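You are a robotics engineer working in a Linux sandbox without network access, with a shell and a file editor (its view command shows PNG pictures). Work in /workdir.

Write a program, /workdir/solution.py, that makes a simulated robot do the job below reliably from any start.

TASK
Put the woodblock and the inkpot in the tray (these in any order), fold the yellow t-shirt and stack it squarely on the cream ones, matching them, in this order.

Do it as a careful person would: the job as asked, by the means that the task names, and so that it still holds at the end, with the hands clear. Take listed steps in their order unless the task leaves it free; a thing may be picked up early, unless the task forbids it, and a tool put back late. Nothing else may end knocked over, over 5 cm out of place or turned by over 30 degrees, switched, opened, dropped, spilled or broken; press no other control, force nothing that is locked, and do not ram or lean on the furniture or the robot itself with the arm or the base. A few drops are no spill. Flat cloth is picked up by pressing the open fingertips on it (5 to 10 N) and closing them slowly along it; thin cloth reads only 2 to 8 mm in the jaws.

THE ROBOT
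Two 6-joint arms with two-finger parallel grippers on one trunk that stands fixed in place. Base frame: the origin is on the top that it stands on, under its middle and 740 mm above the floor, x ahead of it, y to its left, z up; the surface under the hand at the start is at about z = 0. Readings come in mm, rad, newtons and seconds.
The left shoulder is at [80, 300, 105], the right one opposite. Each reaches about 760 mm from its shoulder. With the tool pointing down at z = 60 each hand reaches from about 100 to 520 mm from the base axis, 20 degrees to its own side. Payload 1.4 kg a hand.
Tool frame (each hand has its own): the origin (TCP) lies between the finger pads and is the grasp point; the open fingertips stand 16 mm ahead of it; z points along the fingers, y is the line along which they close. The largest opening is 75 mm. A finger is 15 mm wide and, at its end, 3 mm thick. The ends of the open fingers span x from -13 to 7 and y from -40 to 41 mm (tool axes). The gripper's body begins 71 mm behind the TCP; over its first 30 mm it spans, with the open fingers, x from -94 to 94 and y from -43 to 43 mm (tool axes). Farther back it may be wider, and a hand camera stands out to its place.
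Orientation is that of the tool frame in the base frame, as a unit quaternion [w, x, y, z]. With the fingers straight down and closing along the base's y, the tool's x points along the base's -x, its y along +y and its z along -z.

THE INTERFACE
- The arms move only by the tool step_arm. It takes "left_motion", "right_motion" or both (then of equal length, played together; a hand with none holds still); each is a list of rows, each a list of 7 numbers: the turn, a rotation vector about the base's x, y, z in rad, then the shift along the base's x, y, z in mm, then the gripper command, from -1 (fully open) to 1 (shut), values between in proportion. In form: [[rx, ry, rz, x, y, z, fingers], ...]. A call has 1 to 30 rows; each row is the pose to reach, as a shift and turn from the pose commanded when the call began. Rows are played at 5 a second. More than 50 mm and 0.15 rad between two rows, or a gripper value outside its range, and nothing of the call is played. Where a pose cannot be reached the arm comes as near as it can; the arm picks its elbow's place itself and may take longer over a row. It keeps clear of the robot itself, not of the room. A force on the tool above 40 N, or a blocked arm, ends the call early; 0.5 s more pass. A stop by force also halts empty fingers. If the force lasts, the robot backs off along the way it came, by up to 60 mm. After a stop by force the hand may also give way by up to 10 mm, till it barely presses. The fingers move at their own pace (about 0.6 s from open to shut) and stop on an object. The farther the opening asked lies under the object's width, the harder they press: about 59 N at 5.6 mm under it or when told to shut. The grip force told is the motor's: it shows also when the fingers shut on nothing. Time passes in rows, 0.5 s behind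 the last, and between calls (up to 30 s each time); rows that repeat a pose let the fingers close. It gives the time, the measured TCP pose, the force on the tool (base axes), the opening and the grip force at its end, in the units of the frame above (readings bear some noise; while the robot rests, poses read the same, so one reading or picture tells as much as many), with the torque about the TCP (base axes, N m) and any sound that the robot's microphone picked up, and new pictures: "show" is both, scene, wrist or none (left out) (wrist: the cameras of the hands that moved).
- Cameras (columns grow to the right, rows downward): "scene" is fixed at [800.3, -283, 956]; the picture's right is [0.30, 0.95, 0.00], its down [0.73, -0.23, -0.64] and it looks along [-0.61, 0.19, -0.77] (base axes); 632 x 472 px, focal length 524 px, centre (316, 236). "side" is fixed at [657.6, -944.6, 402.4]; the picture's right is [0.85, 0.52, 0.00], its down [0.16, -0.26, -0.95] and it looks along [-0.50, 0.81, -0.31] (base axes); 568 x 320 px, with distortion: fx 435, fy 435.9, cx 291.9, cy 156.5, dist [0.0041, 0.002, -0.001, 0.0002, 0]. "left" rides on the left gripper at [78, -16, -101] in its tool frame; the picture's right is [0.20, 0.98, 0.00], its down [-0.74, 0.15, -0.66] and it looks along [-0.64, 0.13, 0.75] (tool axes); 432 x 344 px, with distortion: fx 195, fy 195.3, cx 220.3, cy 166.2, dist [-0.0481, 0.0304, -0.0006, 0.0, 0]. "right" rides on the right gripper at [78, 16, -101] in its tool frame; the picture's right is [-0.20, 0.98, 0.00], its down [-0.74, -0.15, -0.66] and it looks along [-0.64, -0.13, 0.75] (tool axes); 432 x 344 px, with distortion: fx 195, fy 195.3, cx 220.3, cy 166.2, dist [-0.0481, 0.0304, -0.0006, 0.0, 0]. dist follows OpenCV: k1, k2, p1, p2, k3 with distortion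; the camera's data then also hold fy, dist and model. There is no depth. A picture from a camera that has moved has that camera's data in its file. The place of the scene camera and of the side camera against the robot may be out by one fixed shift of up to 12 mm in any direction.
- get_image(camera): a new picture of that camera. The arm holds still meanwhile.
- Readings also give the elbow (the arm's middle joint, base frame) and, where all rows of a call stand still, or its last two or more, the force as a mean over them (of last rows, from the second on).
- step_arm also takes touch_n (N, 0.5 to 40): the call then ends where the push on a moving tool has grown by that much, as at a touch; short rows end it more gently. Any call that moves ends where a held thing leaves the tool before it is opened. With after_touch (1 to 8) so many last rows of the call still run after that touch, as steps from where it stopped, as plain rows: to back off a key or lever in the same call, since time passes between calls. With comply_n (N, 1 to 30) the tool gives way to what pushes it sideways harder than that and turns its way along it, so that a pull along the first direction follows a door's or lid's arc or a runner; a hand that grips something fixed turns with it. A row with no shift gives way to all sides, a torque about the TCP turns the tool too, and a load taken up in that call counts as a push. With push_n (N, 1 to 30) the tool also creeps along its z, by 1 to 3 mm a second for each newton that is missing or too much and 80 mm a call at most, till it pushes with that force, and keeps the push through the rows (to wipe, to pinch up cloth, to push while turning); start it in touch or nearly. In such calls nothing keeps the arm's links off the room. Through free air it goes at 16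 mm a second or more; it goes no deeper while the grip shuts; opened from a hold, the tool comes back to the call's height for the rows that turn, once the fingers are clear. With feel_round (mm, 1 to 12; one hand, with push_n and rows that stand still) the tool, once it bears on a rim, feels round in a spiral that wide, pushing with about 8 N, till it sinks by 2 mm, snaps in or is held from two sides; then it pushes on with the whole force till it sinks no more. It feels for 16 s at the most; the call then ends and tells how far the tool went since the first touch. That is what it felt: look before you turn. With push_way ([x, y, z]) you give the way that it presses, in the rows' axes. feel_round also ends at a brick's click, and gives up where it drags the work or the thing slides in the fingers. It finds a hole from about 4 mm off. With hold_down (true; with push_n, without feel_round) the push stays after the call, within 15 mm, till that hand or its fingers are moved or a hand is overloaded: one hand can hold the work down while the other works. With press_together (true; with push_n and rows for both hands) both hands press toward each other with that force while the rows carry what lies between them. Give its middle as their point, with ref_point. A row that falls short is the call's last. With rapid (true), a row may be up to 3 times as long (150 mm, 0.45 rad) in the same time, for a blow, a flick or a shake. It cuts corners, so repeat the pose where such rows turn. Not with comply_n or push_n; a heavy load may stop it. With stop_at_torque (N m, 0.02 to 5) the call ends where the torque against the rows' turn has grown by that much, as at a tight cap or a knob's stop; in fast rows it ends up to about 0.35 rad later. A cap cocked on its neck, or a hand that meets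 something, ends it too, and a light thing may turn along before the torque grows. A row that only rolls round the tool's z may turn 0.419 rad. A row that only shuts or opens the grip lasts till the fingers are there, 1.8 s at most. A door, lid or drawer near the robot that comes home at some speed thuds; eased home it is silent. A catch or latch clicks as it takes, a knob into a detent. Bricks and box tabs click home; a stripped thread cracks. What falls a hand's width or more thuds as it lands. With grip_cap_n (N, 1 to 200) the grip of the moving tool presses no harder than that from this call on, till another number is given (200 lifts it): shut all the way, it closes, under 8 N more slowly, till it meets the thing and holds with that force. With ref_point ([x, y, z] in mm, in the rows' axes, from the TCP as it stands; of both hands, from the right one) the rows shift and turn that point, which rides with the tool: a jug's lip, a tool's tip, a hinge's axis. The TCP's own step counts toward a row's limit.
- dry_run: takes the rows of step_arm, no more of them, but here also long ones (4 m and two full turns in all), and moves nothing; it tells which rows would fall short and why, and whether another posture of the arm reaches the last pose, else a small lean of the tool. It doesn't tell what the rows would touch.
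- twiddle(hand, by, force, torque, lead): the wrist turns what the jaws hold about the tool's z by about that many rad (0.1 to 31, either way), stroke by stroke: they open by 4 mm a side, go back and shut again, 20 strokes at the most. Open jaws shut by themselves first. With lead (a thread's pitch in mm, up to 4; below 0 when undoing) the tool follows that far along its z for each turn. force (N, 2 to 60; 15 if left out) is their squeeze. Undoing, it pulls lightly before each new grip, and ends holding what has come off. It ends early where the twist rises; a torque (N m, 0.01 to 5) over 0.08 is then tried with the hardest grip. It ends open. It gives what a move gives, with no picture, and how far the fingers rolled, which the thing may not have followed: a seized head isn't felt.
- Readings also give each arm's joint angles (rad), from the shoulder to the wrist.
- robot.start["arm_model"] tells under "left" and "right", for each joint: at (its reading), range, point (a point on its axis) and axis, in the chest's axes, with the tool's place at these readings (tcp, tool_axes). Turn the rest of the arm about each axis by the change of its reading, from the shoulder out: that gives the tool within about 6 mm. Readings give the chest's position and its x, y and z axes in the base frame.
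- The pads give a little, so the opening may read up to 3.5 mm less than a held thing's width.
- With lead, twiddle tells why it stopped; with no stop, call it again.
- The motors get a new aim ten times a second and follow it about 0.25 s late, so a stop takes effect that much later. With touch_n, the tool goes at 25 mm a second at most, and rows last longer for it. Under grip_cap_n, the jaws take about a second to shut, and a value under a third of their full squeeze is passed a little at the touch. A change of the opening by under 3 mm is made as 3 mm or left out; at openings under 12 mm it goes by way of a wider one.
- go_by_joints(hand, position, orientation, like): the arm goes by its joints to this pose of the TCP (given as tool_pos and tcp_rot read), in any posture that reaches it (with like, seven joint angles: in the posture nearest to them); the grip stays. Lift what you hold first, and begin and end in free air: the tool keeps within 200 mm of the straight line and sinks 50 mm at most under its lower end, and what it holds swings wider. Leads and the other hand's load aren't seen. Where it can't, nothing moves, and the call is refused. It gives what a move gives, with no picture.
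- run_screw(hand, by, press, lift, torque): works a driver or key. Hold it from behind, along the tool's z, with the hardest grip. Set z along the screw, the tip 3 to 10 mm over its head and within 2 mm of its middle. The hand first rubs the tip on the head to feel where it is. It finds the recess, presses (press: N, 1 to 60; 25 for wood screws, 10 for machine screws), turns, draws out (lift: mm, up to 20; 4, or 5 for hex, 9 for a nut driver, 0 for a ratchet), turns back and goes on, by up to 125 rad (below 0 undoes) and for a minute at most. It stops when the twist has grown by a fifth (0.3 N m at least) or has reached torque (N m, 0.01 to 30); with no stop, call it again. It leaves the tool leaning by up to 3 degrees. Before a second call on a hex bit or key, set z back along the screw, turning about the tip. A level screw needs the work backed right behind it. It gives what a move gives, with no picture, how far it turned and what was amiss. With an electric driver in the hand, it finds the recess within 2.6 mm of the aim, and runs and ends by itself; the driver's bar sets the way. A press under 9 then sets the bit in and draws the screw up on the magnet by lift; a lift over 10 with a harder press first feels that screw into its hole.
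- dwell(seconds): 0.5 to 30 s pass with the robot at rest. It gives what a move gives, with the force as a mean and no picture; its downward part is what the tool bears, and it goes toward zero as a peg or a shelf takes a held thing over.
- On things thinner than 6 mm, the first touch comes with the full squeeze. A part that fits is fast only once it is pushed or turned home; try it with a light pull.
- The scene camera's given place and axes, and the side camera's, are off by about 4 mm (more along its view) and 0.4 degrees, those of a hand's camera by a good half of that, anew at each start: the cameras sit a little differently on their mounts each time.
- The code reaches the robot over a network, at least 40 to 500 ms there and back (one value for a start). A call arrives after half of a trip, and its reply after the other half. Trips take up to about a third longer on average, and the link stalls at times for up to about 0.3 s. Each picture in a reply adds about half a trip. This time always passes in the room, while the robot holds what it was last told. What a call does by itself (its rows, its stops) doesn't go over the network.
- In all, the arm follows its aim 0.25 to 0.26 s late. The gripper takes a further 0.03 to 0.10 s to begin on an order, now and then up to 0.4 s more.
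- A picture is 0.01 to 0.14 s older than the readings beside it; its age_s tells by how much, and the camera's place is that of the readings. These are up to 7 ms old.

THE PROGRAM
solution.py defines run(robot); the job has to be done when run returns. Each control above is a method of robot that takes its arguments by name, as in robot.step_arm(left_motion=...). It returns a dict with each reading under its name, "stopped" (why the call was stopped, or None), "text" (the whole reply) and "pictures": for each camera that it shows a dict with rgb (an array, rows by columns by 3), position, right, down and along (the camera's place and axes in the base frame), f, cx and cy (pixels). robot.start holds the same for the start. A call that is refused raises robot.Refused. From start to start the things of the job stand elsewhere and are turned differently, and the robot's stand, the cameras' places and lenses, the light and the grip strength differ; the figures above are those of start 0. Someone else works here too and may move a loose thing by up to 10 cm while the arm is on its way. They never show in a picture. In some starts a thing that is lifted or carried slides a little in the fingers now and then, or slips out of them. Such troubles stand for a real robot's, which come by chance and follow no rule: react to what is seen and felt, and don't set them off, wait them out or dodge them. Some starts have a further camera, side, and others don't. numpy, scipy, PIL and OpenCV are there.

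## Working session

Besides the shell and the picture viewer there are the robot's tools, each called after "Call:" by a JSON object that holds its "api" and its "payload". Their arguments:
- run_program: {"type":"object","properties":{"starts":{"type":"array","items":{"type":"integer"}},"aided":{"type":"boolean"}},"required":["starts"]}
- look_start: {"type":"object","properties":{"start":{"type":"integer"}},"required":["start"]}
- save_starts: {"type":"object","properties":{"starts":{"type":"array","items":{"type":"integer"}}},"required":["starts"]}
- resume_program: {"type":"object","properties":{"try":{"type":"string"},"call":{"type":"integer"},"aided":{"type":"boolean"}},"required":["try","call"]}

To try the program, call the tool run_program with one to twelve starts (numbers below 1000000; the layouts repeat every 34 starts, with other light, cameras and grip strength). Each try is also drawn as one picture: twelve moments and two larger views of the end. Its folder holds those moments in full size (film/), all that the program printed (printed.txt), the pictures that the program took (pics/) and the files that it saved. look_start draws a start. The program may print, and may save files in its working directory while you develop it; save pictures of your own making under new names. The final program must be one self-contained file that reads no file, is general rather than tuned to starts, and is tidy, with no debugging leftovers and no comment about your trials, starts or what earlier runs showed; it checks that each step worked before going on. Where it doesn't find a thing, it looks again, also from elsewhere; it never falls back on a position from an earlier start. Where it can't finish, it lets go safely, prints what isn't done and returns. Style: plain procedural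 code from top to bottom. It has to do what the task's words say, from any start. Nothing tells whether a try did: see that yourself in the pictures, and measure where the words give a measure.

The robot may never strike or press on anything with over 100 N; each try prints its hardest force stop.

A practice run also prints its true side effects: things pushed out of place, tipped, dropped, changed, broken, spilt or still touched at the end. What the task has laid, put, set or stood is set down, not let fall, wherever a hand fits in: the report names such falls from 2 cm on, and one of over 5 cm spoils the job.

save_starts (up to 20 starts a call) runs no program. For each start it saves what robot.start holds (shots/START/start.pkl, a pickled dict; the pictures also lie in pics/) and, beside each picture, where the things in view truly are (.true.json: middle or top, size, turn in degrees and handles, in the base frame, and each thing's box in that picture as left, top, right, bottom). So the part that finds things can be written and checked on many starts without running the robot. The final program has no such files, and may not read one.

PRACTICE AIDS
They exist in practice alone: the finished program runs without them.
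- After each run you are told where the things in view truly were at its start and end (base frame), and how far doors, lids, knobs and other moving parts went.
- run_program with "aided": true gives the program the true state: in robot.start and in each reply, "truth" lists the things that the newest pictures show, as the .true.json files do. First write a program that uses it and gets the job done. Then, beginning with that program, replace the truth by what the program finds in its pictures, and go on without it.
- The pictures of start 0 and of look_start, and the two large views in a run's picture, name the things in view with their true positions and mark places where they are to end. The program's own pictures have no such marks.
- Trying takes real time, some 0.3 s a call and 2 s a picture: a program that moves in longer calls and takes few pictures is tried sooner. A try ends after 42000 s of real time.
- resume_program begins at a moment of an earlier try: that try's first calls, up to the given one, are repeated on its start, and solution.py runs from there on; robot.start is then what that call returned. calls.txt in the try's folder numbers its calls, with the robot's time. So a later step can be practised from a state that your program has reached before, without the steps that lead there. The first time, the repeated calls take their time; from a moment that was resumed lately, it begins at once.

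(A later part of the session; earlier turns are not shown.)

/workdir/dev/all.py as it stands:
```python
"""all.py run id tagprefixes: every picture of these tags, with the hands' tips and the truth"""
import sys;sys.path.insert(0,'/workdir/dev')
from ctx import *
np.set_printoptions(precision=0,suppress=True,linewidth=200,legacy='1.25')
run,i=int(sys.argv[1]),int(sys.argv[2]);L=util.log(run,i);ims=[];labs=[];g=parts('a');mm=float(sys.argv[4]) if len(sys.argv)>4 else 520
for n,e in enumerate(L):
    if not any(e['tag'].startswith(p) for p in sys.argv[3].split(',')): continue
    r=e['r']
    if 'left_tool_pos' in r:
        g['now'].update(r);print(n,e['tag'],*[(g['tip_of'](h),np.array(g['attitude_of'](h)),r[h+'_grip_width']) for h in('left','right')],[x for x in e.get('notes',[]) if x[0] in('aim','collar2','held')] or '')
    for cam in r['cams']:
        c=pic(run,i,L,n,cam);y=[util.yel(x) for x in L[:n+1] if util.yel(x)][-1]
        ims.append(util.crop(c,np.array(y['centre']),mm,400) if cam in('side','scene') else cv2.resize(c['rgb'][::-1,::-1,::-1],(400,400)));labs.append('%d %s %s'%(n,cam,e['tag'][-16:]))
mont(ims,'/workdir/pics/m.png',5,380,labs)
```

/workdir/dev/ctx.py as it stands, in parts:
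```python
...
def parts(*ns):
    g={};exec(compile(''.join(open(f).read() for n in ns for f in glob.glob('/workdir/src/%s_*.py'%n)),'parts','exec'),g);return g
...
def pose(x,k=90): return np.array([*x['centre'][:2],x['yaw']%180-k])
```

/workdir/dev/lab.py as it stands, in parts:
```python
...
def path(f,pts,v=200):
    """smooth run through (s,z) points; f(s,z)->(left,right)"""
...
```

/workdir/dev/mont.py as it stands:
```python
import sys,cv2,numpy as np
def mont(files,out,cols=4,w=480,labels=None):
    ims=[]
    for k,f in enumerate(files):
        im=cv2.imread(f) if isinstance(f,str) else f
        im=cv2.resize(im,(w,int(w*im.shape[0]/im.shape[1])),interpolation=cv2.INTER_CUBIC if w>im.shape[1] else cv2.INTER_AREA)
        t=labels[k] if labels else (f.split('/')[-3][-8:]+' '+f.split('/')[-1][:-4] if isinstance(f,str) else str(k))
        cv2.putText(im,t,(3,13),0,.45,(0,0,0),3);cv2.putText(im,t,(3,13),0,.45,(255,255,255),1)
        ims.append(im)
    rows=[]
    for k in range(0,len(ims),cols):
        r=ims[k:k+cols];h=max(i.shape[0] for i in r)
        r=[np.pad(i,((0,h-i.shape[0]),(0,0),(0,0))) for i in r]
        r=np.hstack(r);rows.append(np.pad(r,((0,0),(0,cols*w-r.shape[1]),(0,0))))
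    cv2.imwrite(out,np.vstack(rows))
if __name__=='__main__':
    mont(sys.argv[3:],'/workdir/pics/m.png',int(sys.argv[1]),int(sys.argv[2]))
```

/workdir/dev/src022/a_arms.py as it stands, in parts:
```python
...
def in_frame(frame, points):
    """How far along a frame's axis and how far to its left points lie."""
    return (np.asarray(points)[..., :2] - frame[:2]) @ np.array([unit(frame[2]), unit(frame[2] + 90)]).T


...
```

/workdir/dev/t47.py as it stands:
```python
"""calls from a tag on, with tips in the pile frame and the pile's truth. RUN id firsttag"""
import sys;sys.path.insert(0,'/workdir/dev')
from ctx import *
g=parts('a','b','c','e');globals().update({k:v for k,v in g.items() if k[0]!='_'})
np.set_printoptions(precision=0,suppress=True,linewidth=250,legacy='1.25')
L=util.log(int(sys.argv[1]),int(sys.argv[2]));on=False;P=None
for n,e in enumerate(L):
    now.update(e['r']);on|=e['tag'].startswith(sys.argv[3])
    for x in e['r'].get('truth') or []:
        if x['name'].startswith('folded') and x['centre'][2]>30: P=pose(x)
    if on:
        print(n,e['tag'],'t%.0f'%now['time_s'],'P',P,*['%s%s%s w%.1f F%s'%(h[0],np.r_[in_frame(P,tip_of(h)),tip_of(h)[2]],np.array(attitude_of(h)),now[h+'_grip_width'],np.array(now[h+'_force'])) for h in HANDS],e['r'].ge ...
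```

View /workdir/pics/m.png

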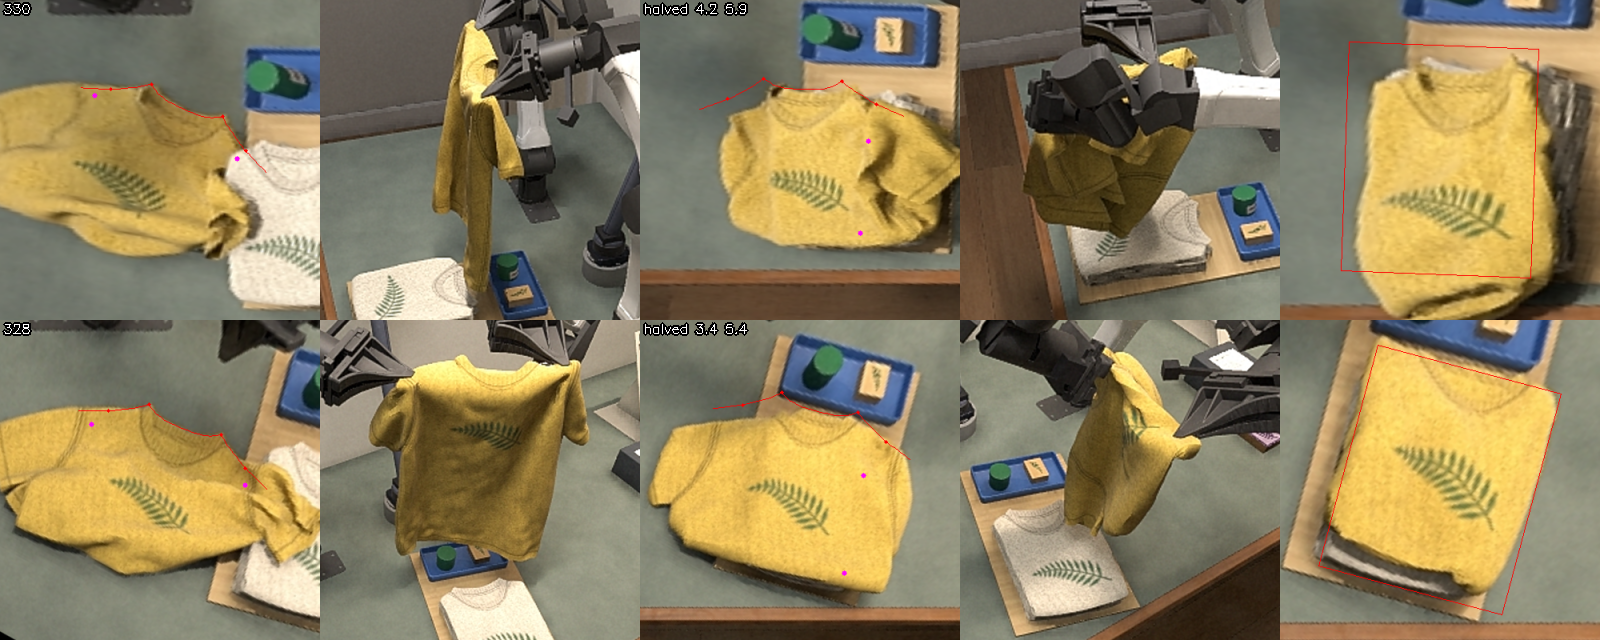

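```bash
cd /workdir && python3 dev/all.py 21 330 halve.carry,halved_length,take_side,fold_sides,pat,flaws 420 2>&1 | tail -5; python3 dev/t47.py 21 330 halve.carry | cut -c1-220 | head -60
```

```text
72 pat.pat (array([291., 296., 164.]), array([-0., 15.,  0.]), 30.2) (array([478., -71., 117.]), array([29., 20.,  0.]), 30.2) 
73 flaws.clear_view (array([166., 492., 170.]), array([60., 15., -0.]), 30.2) (array([ 249., -191.,  168.]), array([30., 14., -0.]), 30.2) 
75 flaws.wrist_views (array([166., 492., 170.]), array([60., 15., -0.]), 30.2) (array([ 301., -329.,  169.]), array([ 0., 15., -0.]), 50.4) 
76 flaws.wrist_views (array([433., -42., 174.]), array([ -0.,  25., -20.]), 75.0) (array([ 301., -330.,  169.]), array([ 0., 15., -0.]), 50.4) 
77 flaws.wrist_views (array([324.,  41., 164.]), array([  0.,  20., -19.]), 75.0) (array([ 301., -330.,  169.]), array([ 0., 15., -0.]), 50.4) 
42 halve.carry t121 P [386.  -1.  -1.] l[-113.   97.  483.][-99.   9.  72.] w2.2 F[ 1.  0. -1.] r[-157. -125.  492.][-60.  19.  74.] w2.2 F[ 1.  0. -1.]  
43 halve.carry t121 P [386.  -1.  -1.] l[-113.   97.  483.][-99.   9.  72.] w2.2 F[ 1.  0. -1.] r[-157. -125.  492.][-60.  19.  74.] w2.2 F[ 1.  0. -1.]  
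44 halve.carry t125 P [386.  -1.  -1.] l[146.  63. 240.][-99.  -0.  50.] w2.2 F[ 1. -1.  0.] r[ 135. -158.  229.][-59.  21.  34.] w2.2 F[-2. -1. -2.]  
45 halve.carry t125 P [386.  -1.  -1.] l[146.  63. 240.][-99.  -0.  50.] w2.2 F[ 1. -1.  0.] r[ 135. -158.  229.][-59.  21.  34.] w2.2 F[-2. -1. -2.]  
46 halve.carry t128 P [386.  -1.  -1.] l[-60.  59.  75.][-99.   5.   1.] w2.2 F[ 2. -2.  2.] r[ -47. -161.   78.][-59.  -0.   1.] w2.2 F[ 2. -0. -1.]  
47 halve.carry t130 P [386.  -1.  -1.] l[-74.  56.  60.][-100.    5.    2.] w2.2 F[ 2. -0.  2.] r[ -72. -161.   55.][-59.  -0.  -0.] w2.2 F[1. 0. 1.]  
48 halve.let_go t131 P [386.  -1.  -1.] l[-83.  62.  95.][-99.   5.  -1.] w34.2 F[ 0.  1. -1.] r[ -76. -160.   98.][-59.  -0.  -1.] w34.2 F[-2. -1. -2.]  
49 halved_length.clear_view t135 P [386.  -1.  -1.] l[-179.  452.  175.][45. 16. -0.] w34.2 F[2. 0. 1.] r[-130. -193.  172.][30. 16.  5.] w34.2 F[-1. -1. -0.]  [('lengths', [224.5, 225.5, 226.5], array([271., -42.,  -2.]
50 take_side.hover t138 P [386.  -1.  -1.] l[81. 37. 86.][-2. 20. -0.] w59.6 F[-2.  0.  0.] r[ -92. -301.  169.][ 1. 15.  5.] w34.2 F[-1.  1. -1.]  [('aim', 'left', array([199.,  87.]), array([209.,  87.]))]
51 take_side.pinch t140 P [386.  -1.  -1.] l[93. 41. 56.][-2. 20.  0.] w59.9 F[-0.  0.  5.] r[ -92. -302.  169.][ 1. 15.  5.] w34.2 F[-0. -0. -0.]  
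52 take_side.pinch t144 P [386.  -1.  -1.] l[97. 41. 55.][-2. 23. -1.] w4.5 F[-1.  1. 10.] r[ -92. -302.  170.][ 1. 15.  5.] w34.2 F[-0.  1.  0.]  [('held', {'left': 4.5})]
53 take_side.hover t146 P [387.  -1.  -2.] l[93. 42. 54.][ -3.  -1. -47.] w4.2 F[0. 2. 6.] r[-35.  46.  84.][-2. 20.  1.] w60.2 F[ 0. -2.  0.]  [('aim', 'right', array([79., 87.]), array([69., 87.]))]
54 take_side.pinch t148 P [386.  -1.  -2.] l[94. 42. 55.][ -2.  -1. -55.] w4.2 F[0. 1. 7.] r[-46.  40.  59.][-2. 20.  0.] w60.2 F[-1. -2.  4.]  
55 take_side.pinch t151 P [386.  -1.  -2.] l[94. 42. 55.][ -2.  -1. -55.] w4.2 F[1. 3. 5.] r[-42.  50.  56.][-3. 22.  3.] w3.1 F[-1. -0. 10.]  [('held', {'right': 3.1})]
56 take_side.let_go t153 P [386.  -1.  -2.] l[94. 42. 55.][ -2.  -1. -55.] w4.2 F[2. 2. 5.] r[-56.  37.  78.][-2. 20. -0.] w60.2 F[-1. -2. -1.]  
57 take_side.pinch t154 P [386.  -1.  -2.] l[95. 42. 55.][ -3.   0. -56.] w4.2 F[0. 2. 6.] r[-36.  43.  59.][-2. 20.  1.] w60.2 F[-0.  2.  1.]  
58 take_side.pinch t162 P [386.  -1.  -2.] l[95. 42. 55.][ -3.   1. -56.] w4.2 F[1. 3. 6.] r[-32.  48.  55.][-3. 22.  3.] w5.9 F[-2. -0. 12.]  [('held', {'right': 5.9})]
59 fold_sides.carry t166 P [386.  -1.  -2.] l[100.  82. 386.][  2.  32. -72.] w4.2 F[ 0. -0. -1.] r[-37.  53. 387.][ 1.  5. 71.] w3.4 F[-0. -1. -1.]  
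60 fold_sides.carry t166 P [386.  -1.  -2.] l[100.  82. 386.][  2.  32. -72.] w4.2 F[ 0. -0. -1.] r[-37.  53. 387.][ 1.  5. 71.] w3.4 F[-0. -1. -1.]  
61 fold_sides.carry t169 P [386.  -1.  -2.] l[102. -96. 218.][ -3.  17. -61.] w4.2 F[ 4. -1.  0.] r[ -32. -106.  212.][ 0.  0. 46.] w3.4 F[-0.  0.  0.]  
62 fold_sides.carry t169 P [386.  -1.  -2.] l[102. -96. 218.][ -3.  17. -61.] w4.2 F[ 4. -1.  0.] r[ -32. -106.  212.][ 0.  0. 46.] w3.4 F[-0.  0.  0.]  
63 fold_sides.carry t172 P [386.  -1.  -2.] l[102.  67.  73.][ -0.   5. -55.] w4.2 F[ 3. -0.  0.] r[-37.  60.  81.][-1. 20.  1.] w3.4 F[-2. -4. -1.]  
64 fold_sides.carry t173 P [386.  -1.  -2.] l[101.  73.  65.][ -1.   6. -55.] w4.2 F[-2.  0. -1.] r[-37.  68.  61.][-1. 20. -0.] w3.4 F[-1. -2.  2.]  
65 fold_sides.let_go t174 P [386.  -1.  -2.] l[99. 94. 99.][ -1.   4. -55.] w24.1 F[-1. -0. -1.] r[-46.  68. 101.][-1. 20. -1.] w24.1 F[-2. -4. -2.]  
66 pat t174 P [386.  -1.  -2.] l[99. 94. 99.][ -1.   4. -55.] w24.1 F[-1. -0. -1.] r[-46.  68. 101.][-1. 20. -1.] w24.1 F[-2. -4. -2.]  
67 pat t174 P [386.  -1.  -2.] l[99. 94. 99.][ -1.   4. -55.] w24.1 F[-1. -0. -1.] r[-46.  68. 101.][-1. 20. -1.] w24.1 F[-2. -4. -2.]  [('laid', array([-111.,  -78.]), array([159.,  94.]), array([-93.,  13.]), 42.0)]
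68 pat.hover t178 P [386.  -1.  -2.] l[-44.  65. 120.][-40.   6.  -0.] w30.2 F[-1.  2. -2.] r[ -85. -299.  172.][-0. 15.  4.] w24.1 F[ 0. -1. -0.]  
69 pat.pat t185 P [387.  -1.  -2.] l[ 27. -69. 113.][-46.  30.  -0.] w30.2 F[-2.  3. -1.] r[ -86. -299.  172.][-0. 15.  4.] w24.1 F[-0.  0. -1.]  
70 pat.pat t187 P [387.  -1.  -2.] l[-42. -64. 119.][-53.  20.  -0.] w30.2 F[-1.  2. -1.] r[ -86. -299.  172.][-0. 15.  4.] w24.1 F[ 0. -0.  0.]  
71 pat.hover t190 P [387.  -1.  -2.] l[-106.  293.  165.][-0. 15.  1.] w30.2 F[0. 1. 0.] r[ 88. -64. 113.][29. 20.  0.] w30.2 F[-2. -0. -2.]  
72 pat.pat t192 P [387.  -1.  -2.] l[-107.  294.  164.][-0. 15.  0.] w30.2 F[ 0.  1. -0.] r[ 93. -67. 117.][29. 20.  0.] w30.2 F[-0. -0.  0.]  
73 flaws.clear_view t194 P [387.  -1.  -2.] l[-238.  485.  170.][60. 15. -0.] w30.2 F[2. 1. 1.] r[-131. -194.  168.][30. 14. -0.] w30.2 F[1. 1. 1.]  [('outline', array([-96., -73.]), array([162., 107.]), 87.2437529149084
74 flaws t194 P [387.  -1.  -2.] l[-238.  485.  170.][60. 15. -0.] w30.2 F[2. 1. 1.] r[-131. -194.  168.][30. 14. -0.] w30.2 F[1. 1. 1.]  [('end', array([-91., -79.]), array([167.,  95.]), array([-92.,  10.]), 33.0)]
75 flaws.wrist_views t197 P [387.  -1.  -2.] l[-238.  485.  170.][60. 15. -0.] w30.2 F[ 0. -1. -0.] r[ -74. -331.  169.][ 0. 15. -0.] w50.4 F[-2.  0. -2.]  
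76 flaws.wrist_views t200 P [387.  -1.  -2.] l[ 47. -40. 174.][ -0.  25. -20.] w75.0 F[-4.  3. -2.] r[ -75. -332.  169.][ 0. 15. -0.] w50.4 F[-1. -0.  1.]  
77 flaws.wrist_views t201 P [387.  -1.  -2.] l[-65.  40. 164.][  0.  20. -19.] w75.0 F[ 2. -2.  1.] r[ -74. -331.  169.][ 0. 15. -0.] w50.4 F[ 0. -1. -1.]  
78 slide_board.push_board t203 P [387.  -1.  -2.] l[-108.  301.  172.][  0.  16. -15.] w75.0 F[0. 0. 0.] r[ -79. -166.   64.][-2.  0.  0.] w0.0 F[-0. -0.  1.]  
79 slide_board.push_board t205 P [387.  -1.  -2.] l[-108.  301.  172.][  0.  16. -15.] w75.0 F[1. 0. 0.] r[ -83. -167.    6.][-2. -0. 14.] w0.0 F[ 0. -0.  0.]  
80 slide_board.push_board t211 P [395.  86.   1.] l[-102.  219.  172.][  0.  15. -15.] w75.0 F[ 1.  0. -0.] r[ -74. -113.    4.][-2. -0. 15.] w0.0 F[1. 3. 2.]  
81 slide_board.push_board t213 P [395.  91.   1.] l[-102.  214.  172.][  0.  15. -15.] w75.0 F[ 0. -0.  0.] r[ -78. -120.   46.][-2. -1. 15.] w22.1 F[-0.  0.  0.]  [('push', 'right', 0, 0.0012500000000000002, array([ 19.
82 slide_board.clear_view t215 P [395.  91.   1.] l[-218.  399.  171.][ 60.  15. -10.] w75.0 F[ 0. -1. -1.] r[-180. -232.  174.][45. 15. 10.] w22.1 F[-0.  0.  1.]  [('slid', array([10., 11.]), -6.0)]
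```

View /workdir/pics/m.png

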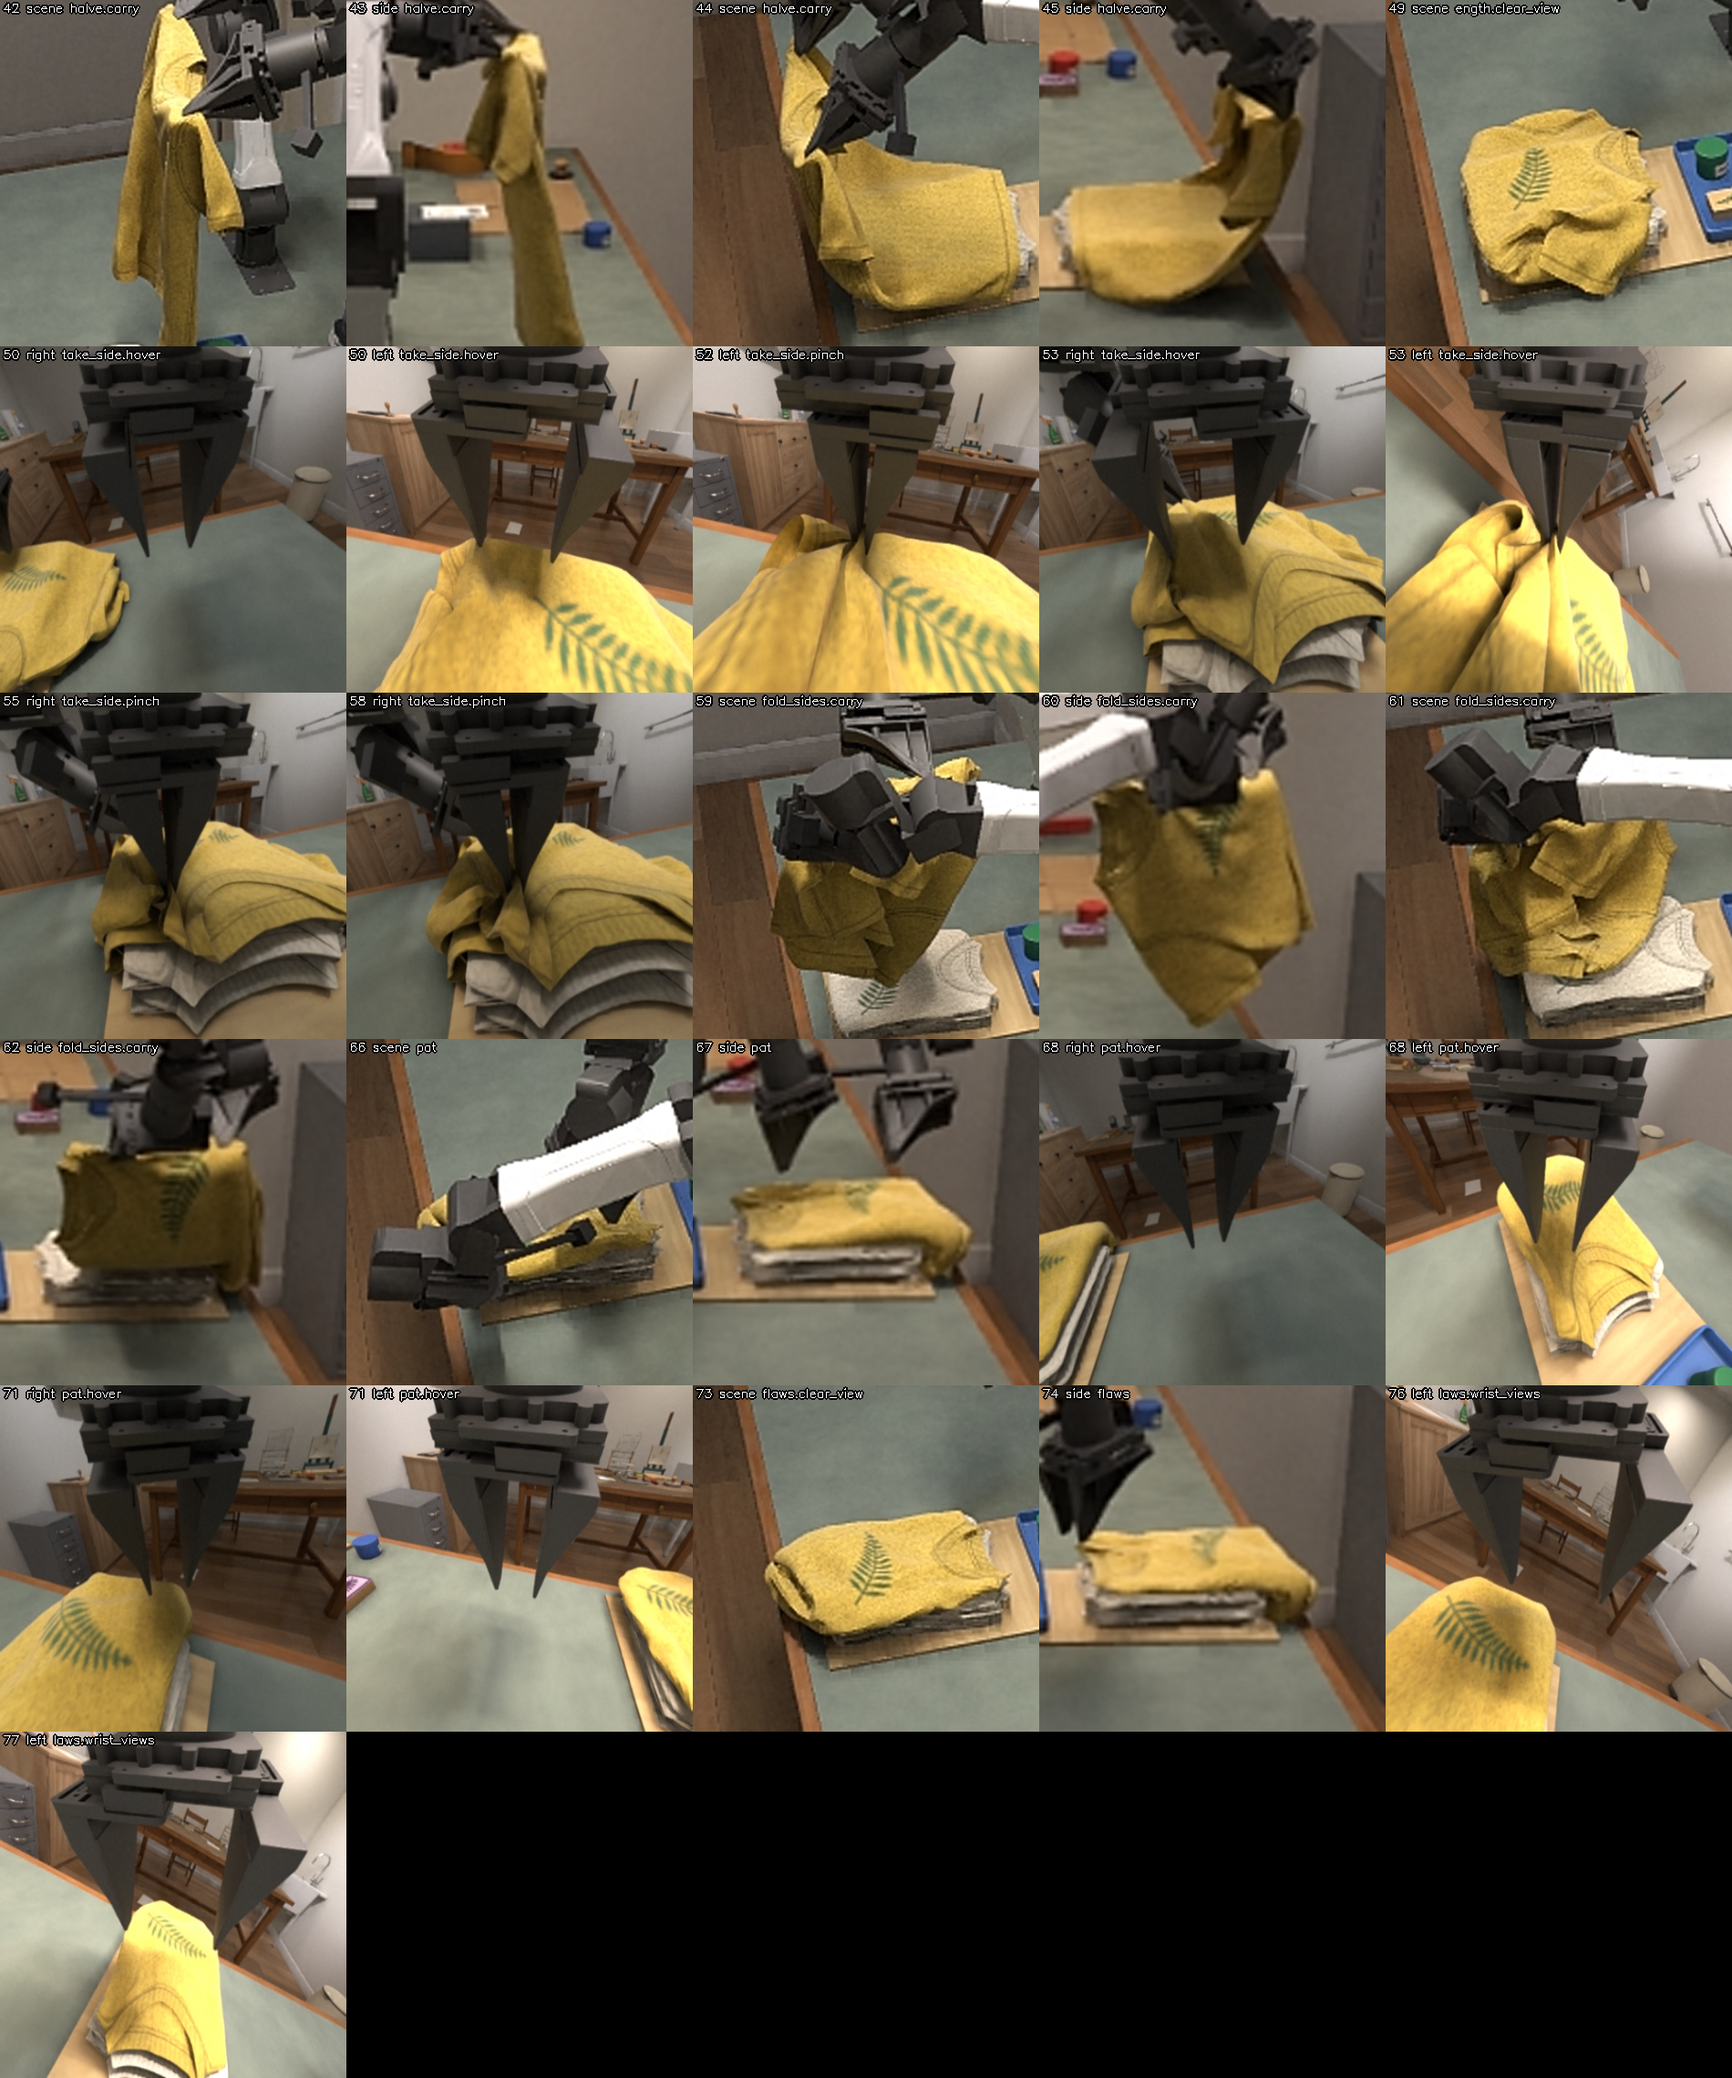

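```bash
cd /workdir && cat > dev/t56.py <<'E'
"""side grips: widths at the pinches and in the hang, and the packet's far end"""
import sys;sys.path.insert(0,'/workdir/dev')
from ctx import *
np.set_printoptions(precision=0,suppress=True,linewidth=220,legacy='1.25')
g=parts('a','b','c','e');globals().update({k:v for k,v in g.items() if k[0]!='_'})
for d in sorted(x for r in sys.argv[1:] for x in glob.glob('/workdir/runs/0%s_start*'%r)):
    run=int(d.split('/')[-1][:3]);i=int(d.split('start')[-1]);L=util.log(run,i)
    P=[e for e in L if e['tag']=='take_side.pinch' and e['args'].get('push_n')]
    F=[e for e in L if e['tag']=='fold_sides.carry' and 'left_tool_pos' in e['r']]
    E=[x for e in L for x in e.get('notes',[]) if x[0]=='end']
    if not F or not E: print(run,i);continue
    w=lambda h:([e['r'][h+'_grip_width'] for e in P if h+'_motion' in e['args']],[e['r'][h+'_grip_width'] for e in F[::3]])
    T=[x for e in L for x in e['r'].get('truth') or [] if x['name'].startswith('folded') and x['centre'][2]>30][-1];y=[util.yel(e) for e in L if util.yel(e)][-1]
    print(run,i,i%34,'L',*w('left'),'R',*w('right'),E[0][1],E[0][2],'hem',in_frame(pose(T),y['own_corners'])[:2,0])
E
python3 dev/t56.py 15 20 21 22
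```

```text
15 238 0 L [5.7] [4.9, 4.9] R [5.7] [3.6, 3.4] [-124.  -92.] [155.  88.] hem [ 30. 133.]
15 239 1 L [7.7] [6.6, 6.6] R [0.0, 6.3] [6.3, 4.5] [-98. -91.] [107.  91.] hem [-85. -60.]
15 242 4 L [5.2] [3.3, 3.1] R [2.7, 3.3, 5.5] [5.2, 3.6] [-110. -105.] [127.  90.] hem [-63. -32.]
15 245 7 L [7.2] [6.8, 6.8] R [4.5] [4.3, 4.2] [-70. -92.] [124.  97.] hem [-27.  46.]
15 246 8 L [6.1] [3.8, 3.6] R [6.1] [3.6, 3.6] [-100. -109.] [110.  76.] hem [-64. -18.]
15 248
15 250 12 L [6.8] [6.4, 6.4] R [7.2] [6.8, 6.6] [-112. -101.] [112.  88.] hem [-69. -20.]
15 251 13 L [6.6] [6.3, 6.3] R [0.0, 6.6] [6.3, 6.3] [-103.  -89.] [109.  82.] hem [-63. -36.]
15 257
15 261 23 L [8.2] [7.0, 6.6] R [6.6] [6.2, 5.9] [-96. -97.] [121.  79.] hem [-81. -29.]
15 267 29 L [4.4] [4.2, 4.2] R [6.6] [6.4, 6.2] [-113.  -83.] [119.  95.] hem [-106.  -42.]
15 269 31 L [7.6] [4.5, 4.5] R [6.7] [6.4, 6.4] [-100.  -91.] [112.  83.] hem [-77. -48.]
20 273 1 L [7.5] [7.0, 7.0] R [6.5] [6.1, 4.8] [-110.  -85.] [110.  85.] hem [-89. -59.]
20 274 2 L [7.2] [6.1, 6.1] R [7.0] [6.7, 6.4] [-109. -100.] [117.  84.] hem [-62. -48.]
20 278 6 L [5.9] [4.4, 4.4] R [7.8] [7.0, 4.8] [ -93. -105.] [110.  91.] hem [-64. -76.]
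20 280 8 L [5.6] [5.2, 5.4] R [5.4] [5.0, 5.0] [-104.  -82.] [110.  82.] hem [-63. -33.]
20 281 9 L [8.2] [6.8, 7.0] R [5.7] [3.4, 3.1] [ -93. -110.] [145.  92.] hem [108. 101.]
20 282 10 L [6.7] [5.9, 5.9] R [7.0] [4.2, 4.2] [ -91. -109.] [113.  80.] hem [-60. -25.]
20 283 11 L [6.2] [4.2, 4.0] R [6.6] [5.9, 3.7] [-110.  -84.] [121.  72.] hem [-95. -13.]
20 288 16 L [4.8] [3.9, 3.9] R [6.2] [5.1, 4.8] [-112.  -89.] [108.  88.] hem [-71. -54.]
20 291 19 L [6.5] [4.9, 4.9] R [3.4, 3.4, 5.3] [4.9, 3.4] [-85. -80.] [120. 100.] hem [-58.  44.]
20 292 20 L [5.8] [5.3, 5.3] R [3.1, 3.4, 6.0] [3.8, 3.8] [-100.  -91.] [117.  87.] hem [-37. -53.]
20 298 26 L [8.2] [7.8, 7.8] R [6.2] [4.8, 4.5] [-107.  -89.] [116.  97.] hem [-76. -52.]
20 301 29 L [7.0] [4.5, 4.5] R [6.6] [4.2, 4.2] [-112. -103.] [123.  80.] hem [-27. -12.]
21 309 3 L [4.9] [4.8, 4.8] R [6.3] [4.9, 4.8] [-112.  -88.] [118.  94.] hem [-57. -60.]
21 311 5 L [4.2] [3.9, 3.8] R [5.3] [4.9, 4.9] [-104.  -78.] [120.  84.] hem [-39. -30.]
21 313 7 L [6.6] [6.2, 6.2] R [2.7, 6.6] [6.2, 4.7] [-107.  -81.] [118. 103.] hem [-59. -36.]
21 315 9 L [5.9] [5.5, 5.6] R [3.2, 6.2] [4.0, 3.9] [-97. -82.] [118.  90.] hem [-79. -42.]
21 319 13 L [7.2] [6.6, 6.5] R [7.0] [6.5, 6.2] [-107.  -90.] [118. 101.] hem [-75. -57.]
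21 320 14 L [3.4] [3.3, 3.3] R [5.1] [4.8, 4.7] [-125.  -86.] [105. 102.] hem [-68. -59.]
21 323 17 L [5.4] [3.4, 3.4] R [7.0] [6.2, 6.0] [-107.  -89.] [99. 93.] hem [-98. -68.]
21 327 21 L [5.5] [5.1, 4.9] R [6.2] [4.9, 4.8] [-106. -104.] [113.  76.] hem [-71. -54.]
21 328 22 L [3.7] [3.4, 3.4] R [5.4] [5.3, 5.3] [-121.  -88.] [112.  93.] hem [-78. -49.]
21 329 23 L [5.9] [5.7, 5.7] R [6.5] [6.2, 6.2] [-117.  -78.] [96. 93.] hem [-102.  -62.]
21 330 24 L [4.5] [4.2, 4.2] R [3.1, 5.9] [3.4, 3.4] [-91. -79.] [167.  95.] hem [ 46. 110.]
21 339 33 L [5.8] [3.8, 3.8] R [4.9] [4.9, 4.6] [-113.  -79.] [112.  89.] hem [-29. -73.]
22 306 0 L [7.0] [6.5, 6.5] R [7.3] [7.0, 6.8] [-120.  -77.] [116.  91.] hem [-66. -48.]
22 310 4 L [6.5] [5.8, 6.1] R [3.7, 4.8] [4.4, 4.4] [-101.  -94.] [112.  84.] hem [-68. -57.]
22 318 12 L [4.0] [3.9, 3.9] R [5.5] [5.2, 5.2] [-107.  -89.] [118.  91.] hem [-63. -41.]
22 321 15 L [5.0] [5.0, 5.0] R [6.5] [6.1, 6.1] [-100.  -90.] [115.  82.] hem [-69. -42.]
22 324 18 L [7.4] [7.0, 6.8] R [6.0] [5.5, 5.4] [-106.  -91.] [105. 103.] hem [-51. -36.]
22 331 25 L [6.0] [3.8, 3.8] R [6.2] [4.9, 4.7] [-108.  -88.] [106.  91.] hem [-98. -55.]
22 333 27 L [4.4] [4.2, 4.2] R [2.9, 5.9] [3.5, 3.5] [-99. -81.] [175.  83.] hem [ 71. 101.]
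22 334 28 L [6.7] [4.2, 4.2] R [7.3] [6.4, 6.2] [-102. -108.] [109.  99.] hem [-94. -43.]
22 336 30 L [5.9] [3.7, 3.7] R [4.2] [4.0, 3.9] [-100.  -95.] [117.  90.] hem [-60. -42.]
22 337 31 L [1.8, 5.0] [5.0, 5.0] R [5.6] [5.2, 3.6] [ -73. -120.] [148.  62.] hem [-19.  34.]
22 338 32 L [7.3] [7.0, 7.0] R [7.8] [7.0, 6.5] [-81. -90.] [124. 102.] hem [-44. -44.]
22 361 21 L [7.2] [6.7, 6.7] R [7.0] [6.5, 6.5] [-115. -100.] [107.  78.] hem [-86. -39.]
```

```bash
cd /workdir; cat dev/t49.py | head -30
```

```text
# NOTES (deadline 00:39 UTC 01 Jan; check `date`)
## Simulator cost
- run_program: 12 starts run in PARALLEL, ~50 real s per sim s (30 alone); cloth at rest ~6. push_n pinches are very slow (4-13 sim s). Reply is ~1000 tokens/start + prints -> print little, log to log.pkl.
- A row out of reach ends the call with stopped=None (text has 'out of reach'); own IK in dev/kin.py matches readings.
- "arm would meet the robot's body" when right TCP is within ~150 mm of its base (60,-300).
## Layouts (34, shots/N has start.pkl + truth; truths.txt)
- heap has the same shape in all layouts (shift + yaw 142..177 of centre->neck). Heap frame u->neck: sleeve C corner (78,-98), other C corner (118,-27), sleeve D corner (-94,79); truth own C (72,-84), D (-72,61).
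- table front edge x=480..580, right edge y=-770..-420; board right edge y=-162..+255 (mostly ~-110), pile y=-27..376, collar of the pile toward the robot. Arm plate x<100,y -400..-200.
- left arm pinch reach r<=640 from (60,300) (tilt<=35-40, camera low), tool-down reach 468.
## Shirt: two-layer tube, body ~325 wide x ~440, sleeves droop, span ~500, fern on front. Target 189x229.
- run 004: right drags C to the left arm, left pinches C, right pinches D, lift+stretch (span 450-490), drag toward robot -> nearly flat, FRONT UP, collar (100 mm) flopped under, sleeve C often twisted. Hanging, front faces +x.
## Files: dev/kin.py (ik/fk), dev/lib1.py (motion lib), dev/util.py (proj, topview, log, pics), dev/mont.py, dev/fake.py
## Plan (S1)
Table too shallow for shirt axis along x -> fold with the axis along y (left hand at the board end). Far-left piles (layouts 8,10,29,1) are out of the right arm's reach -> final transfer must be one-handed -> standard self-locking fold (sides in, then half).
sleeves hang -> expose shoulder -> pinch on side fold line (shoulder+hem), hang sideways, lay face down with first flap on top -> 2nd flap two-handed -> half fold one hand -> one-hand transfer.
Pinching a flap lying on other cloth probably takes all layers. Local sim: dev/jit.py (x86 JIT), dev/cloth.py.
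## Context 2: use 23:42 UTC 31 Dec as the hard deadline.
P8 (primary): A drag C, B sleeve hang+lay, mid-pinch half fold (2 hands, lay away from robot, chest up), pinch on side fold line (collar end + fold end), Z-lay on the pile.
import sys;sys.path.insert(0,'/workdir/dev')
from ctx import *
g=parts('a','b','c','e');globals().update({k:v for k,v in g.items() if k[0]!='_'});ims=[];labs=[]
for spec in sys.argv[1:]:
  run,ids=spec.split(':');run=int(run)
  for i in map(int,ids.split(',')):
    L=util.log(run,i);sh=[e['state'].get('scene shift') for e in L if 'scene shift' in e['state']][-1]
    for n,e in enumerate(L):
        now.update({k:v for k,v in e['r'].items() if k!='cams'})
        if 'scene' in e['r']['cams'] and e['tag'] in('start','halve.carry','fold_sides.carry','pat','halved_length.clear_view','see_collar.clear_view'):
            c=pic(run,i,L,n,'scene');T=[pose(x) for q in L[:n+1] for x in q['r'].get('truth') or [] if x['name'].startswith('folded') and x['centre'][2]>30][-1]
            if n==0: sh=np.append(T[:2]-[x[3] for q in L for x in q.get('notes',[]) if x[0]=='sight'][0][:2],0)
            c['position']=np.array(c['position'])+sh;h='right';p,d=project(c,tip_of(h));s=c['f']/d;R=int(60*s);im=cv2.copyMakeBorder(c['rgb'][...,::-1],200,200,200,200,0)
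            x,y=(p+200).astype(int)
            if not(R<x<1032-R and R<y<872-R): continue
            im=cv2.resize(im[y-R:y+R,x-R:x+R],(240,240),interpolation=cv2.INTER_CUBIC);w=now[h+'_grip_width']/2
            for sg in(-1,1):
                pts=[tip_of(h)+tool_axes(h)@[a,sg*(w+b),z] for a,b,z in((-2,2,-80),(6,0,0),(-13,0,0),(-80,2,-80))];q=(project(c,pts)[0]+200-[x-R,y-R])*120/R
                cv2.polylines(im,[q.astype(np.int32)],False,(0,0,255),1)
            ims.append(im);labs.append('%d %s'%(i,e['tag'][:9]))
mont(ims,'/workdir/pics/m.png',8,240,labs)
```

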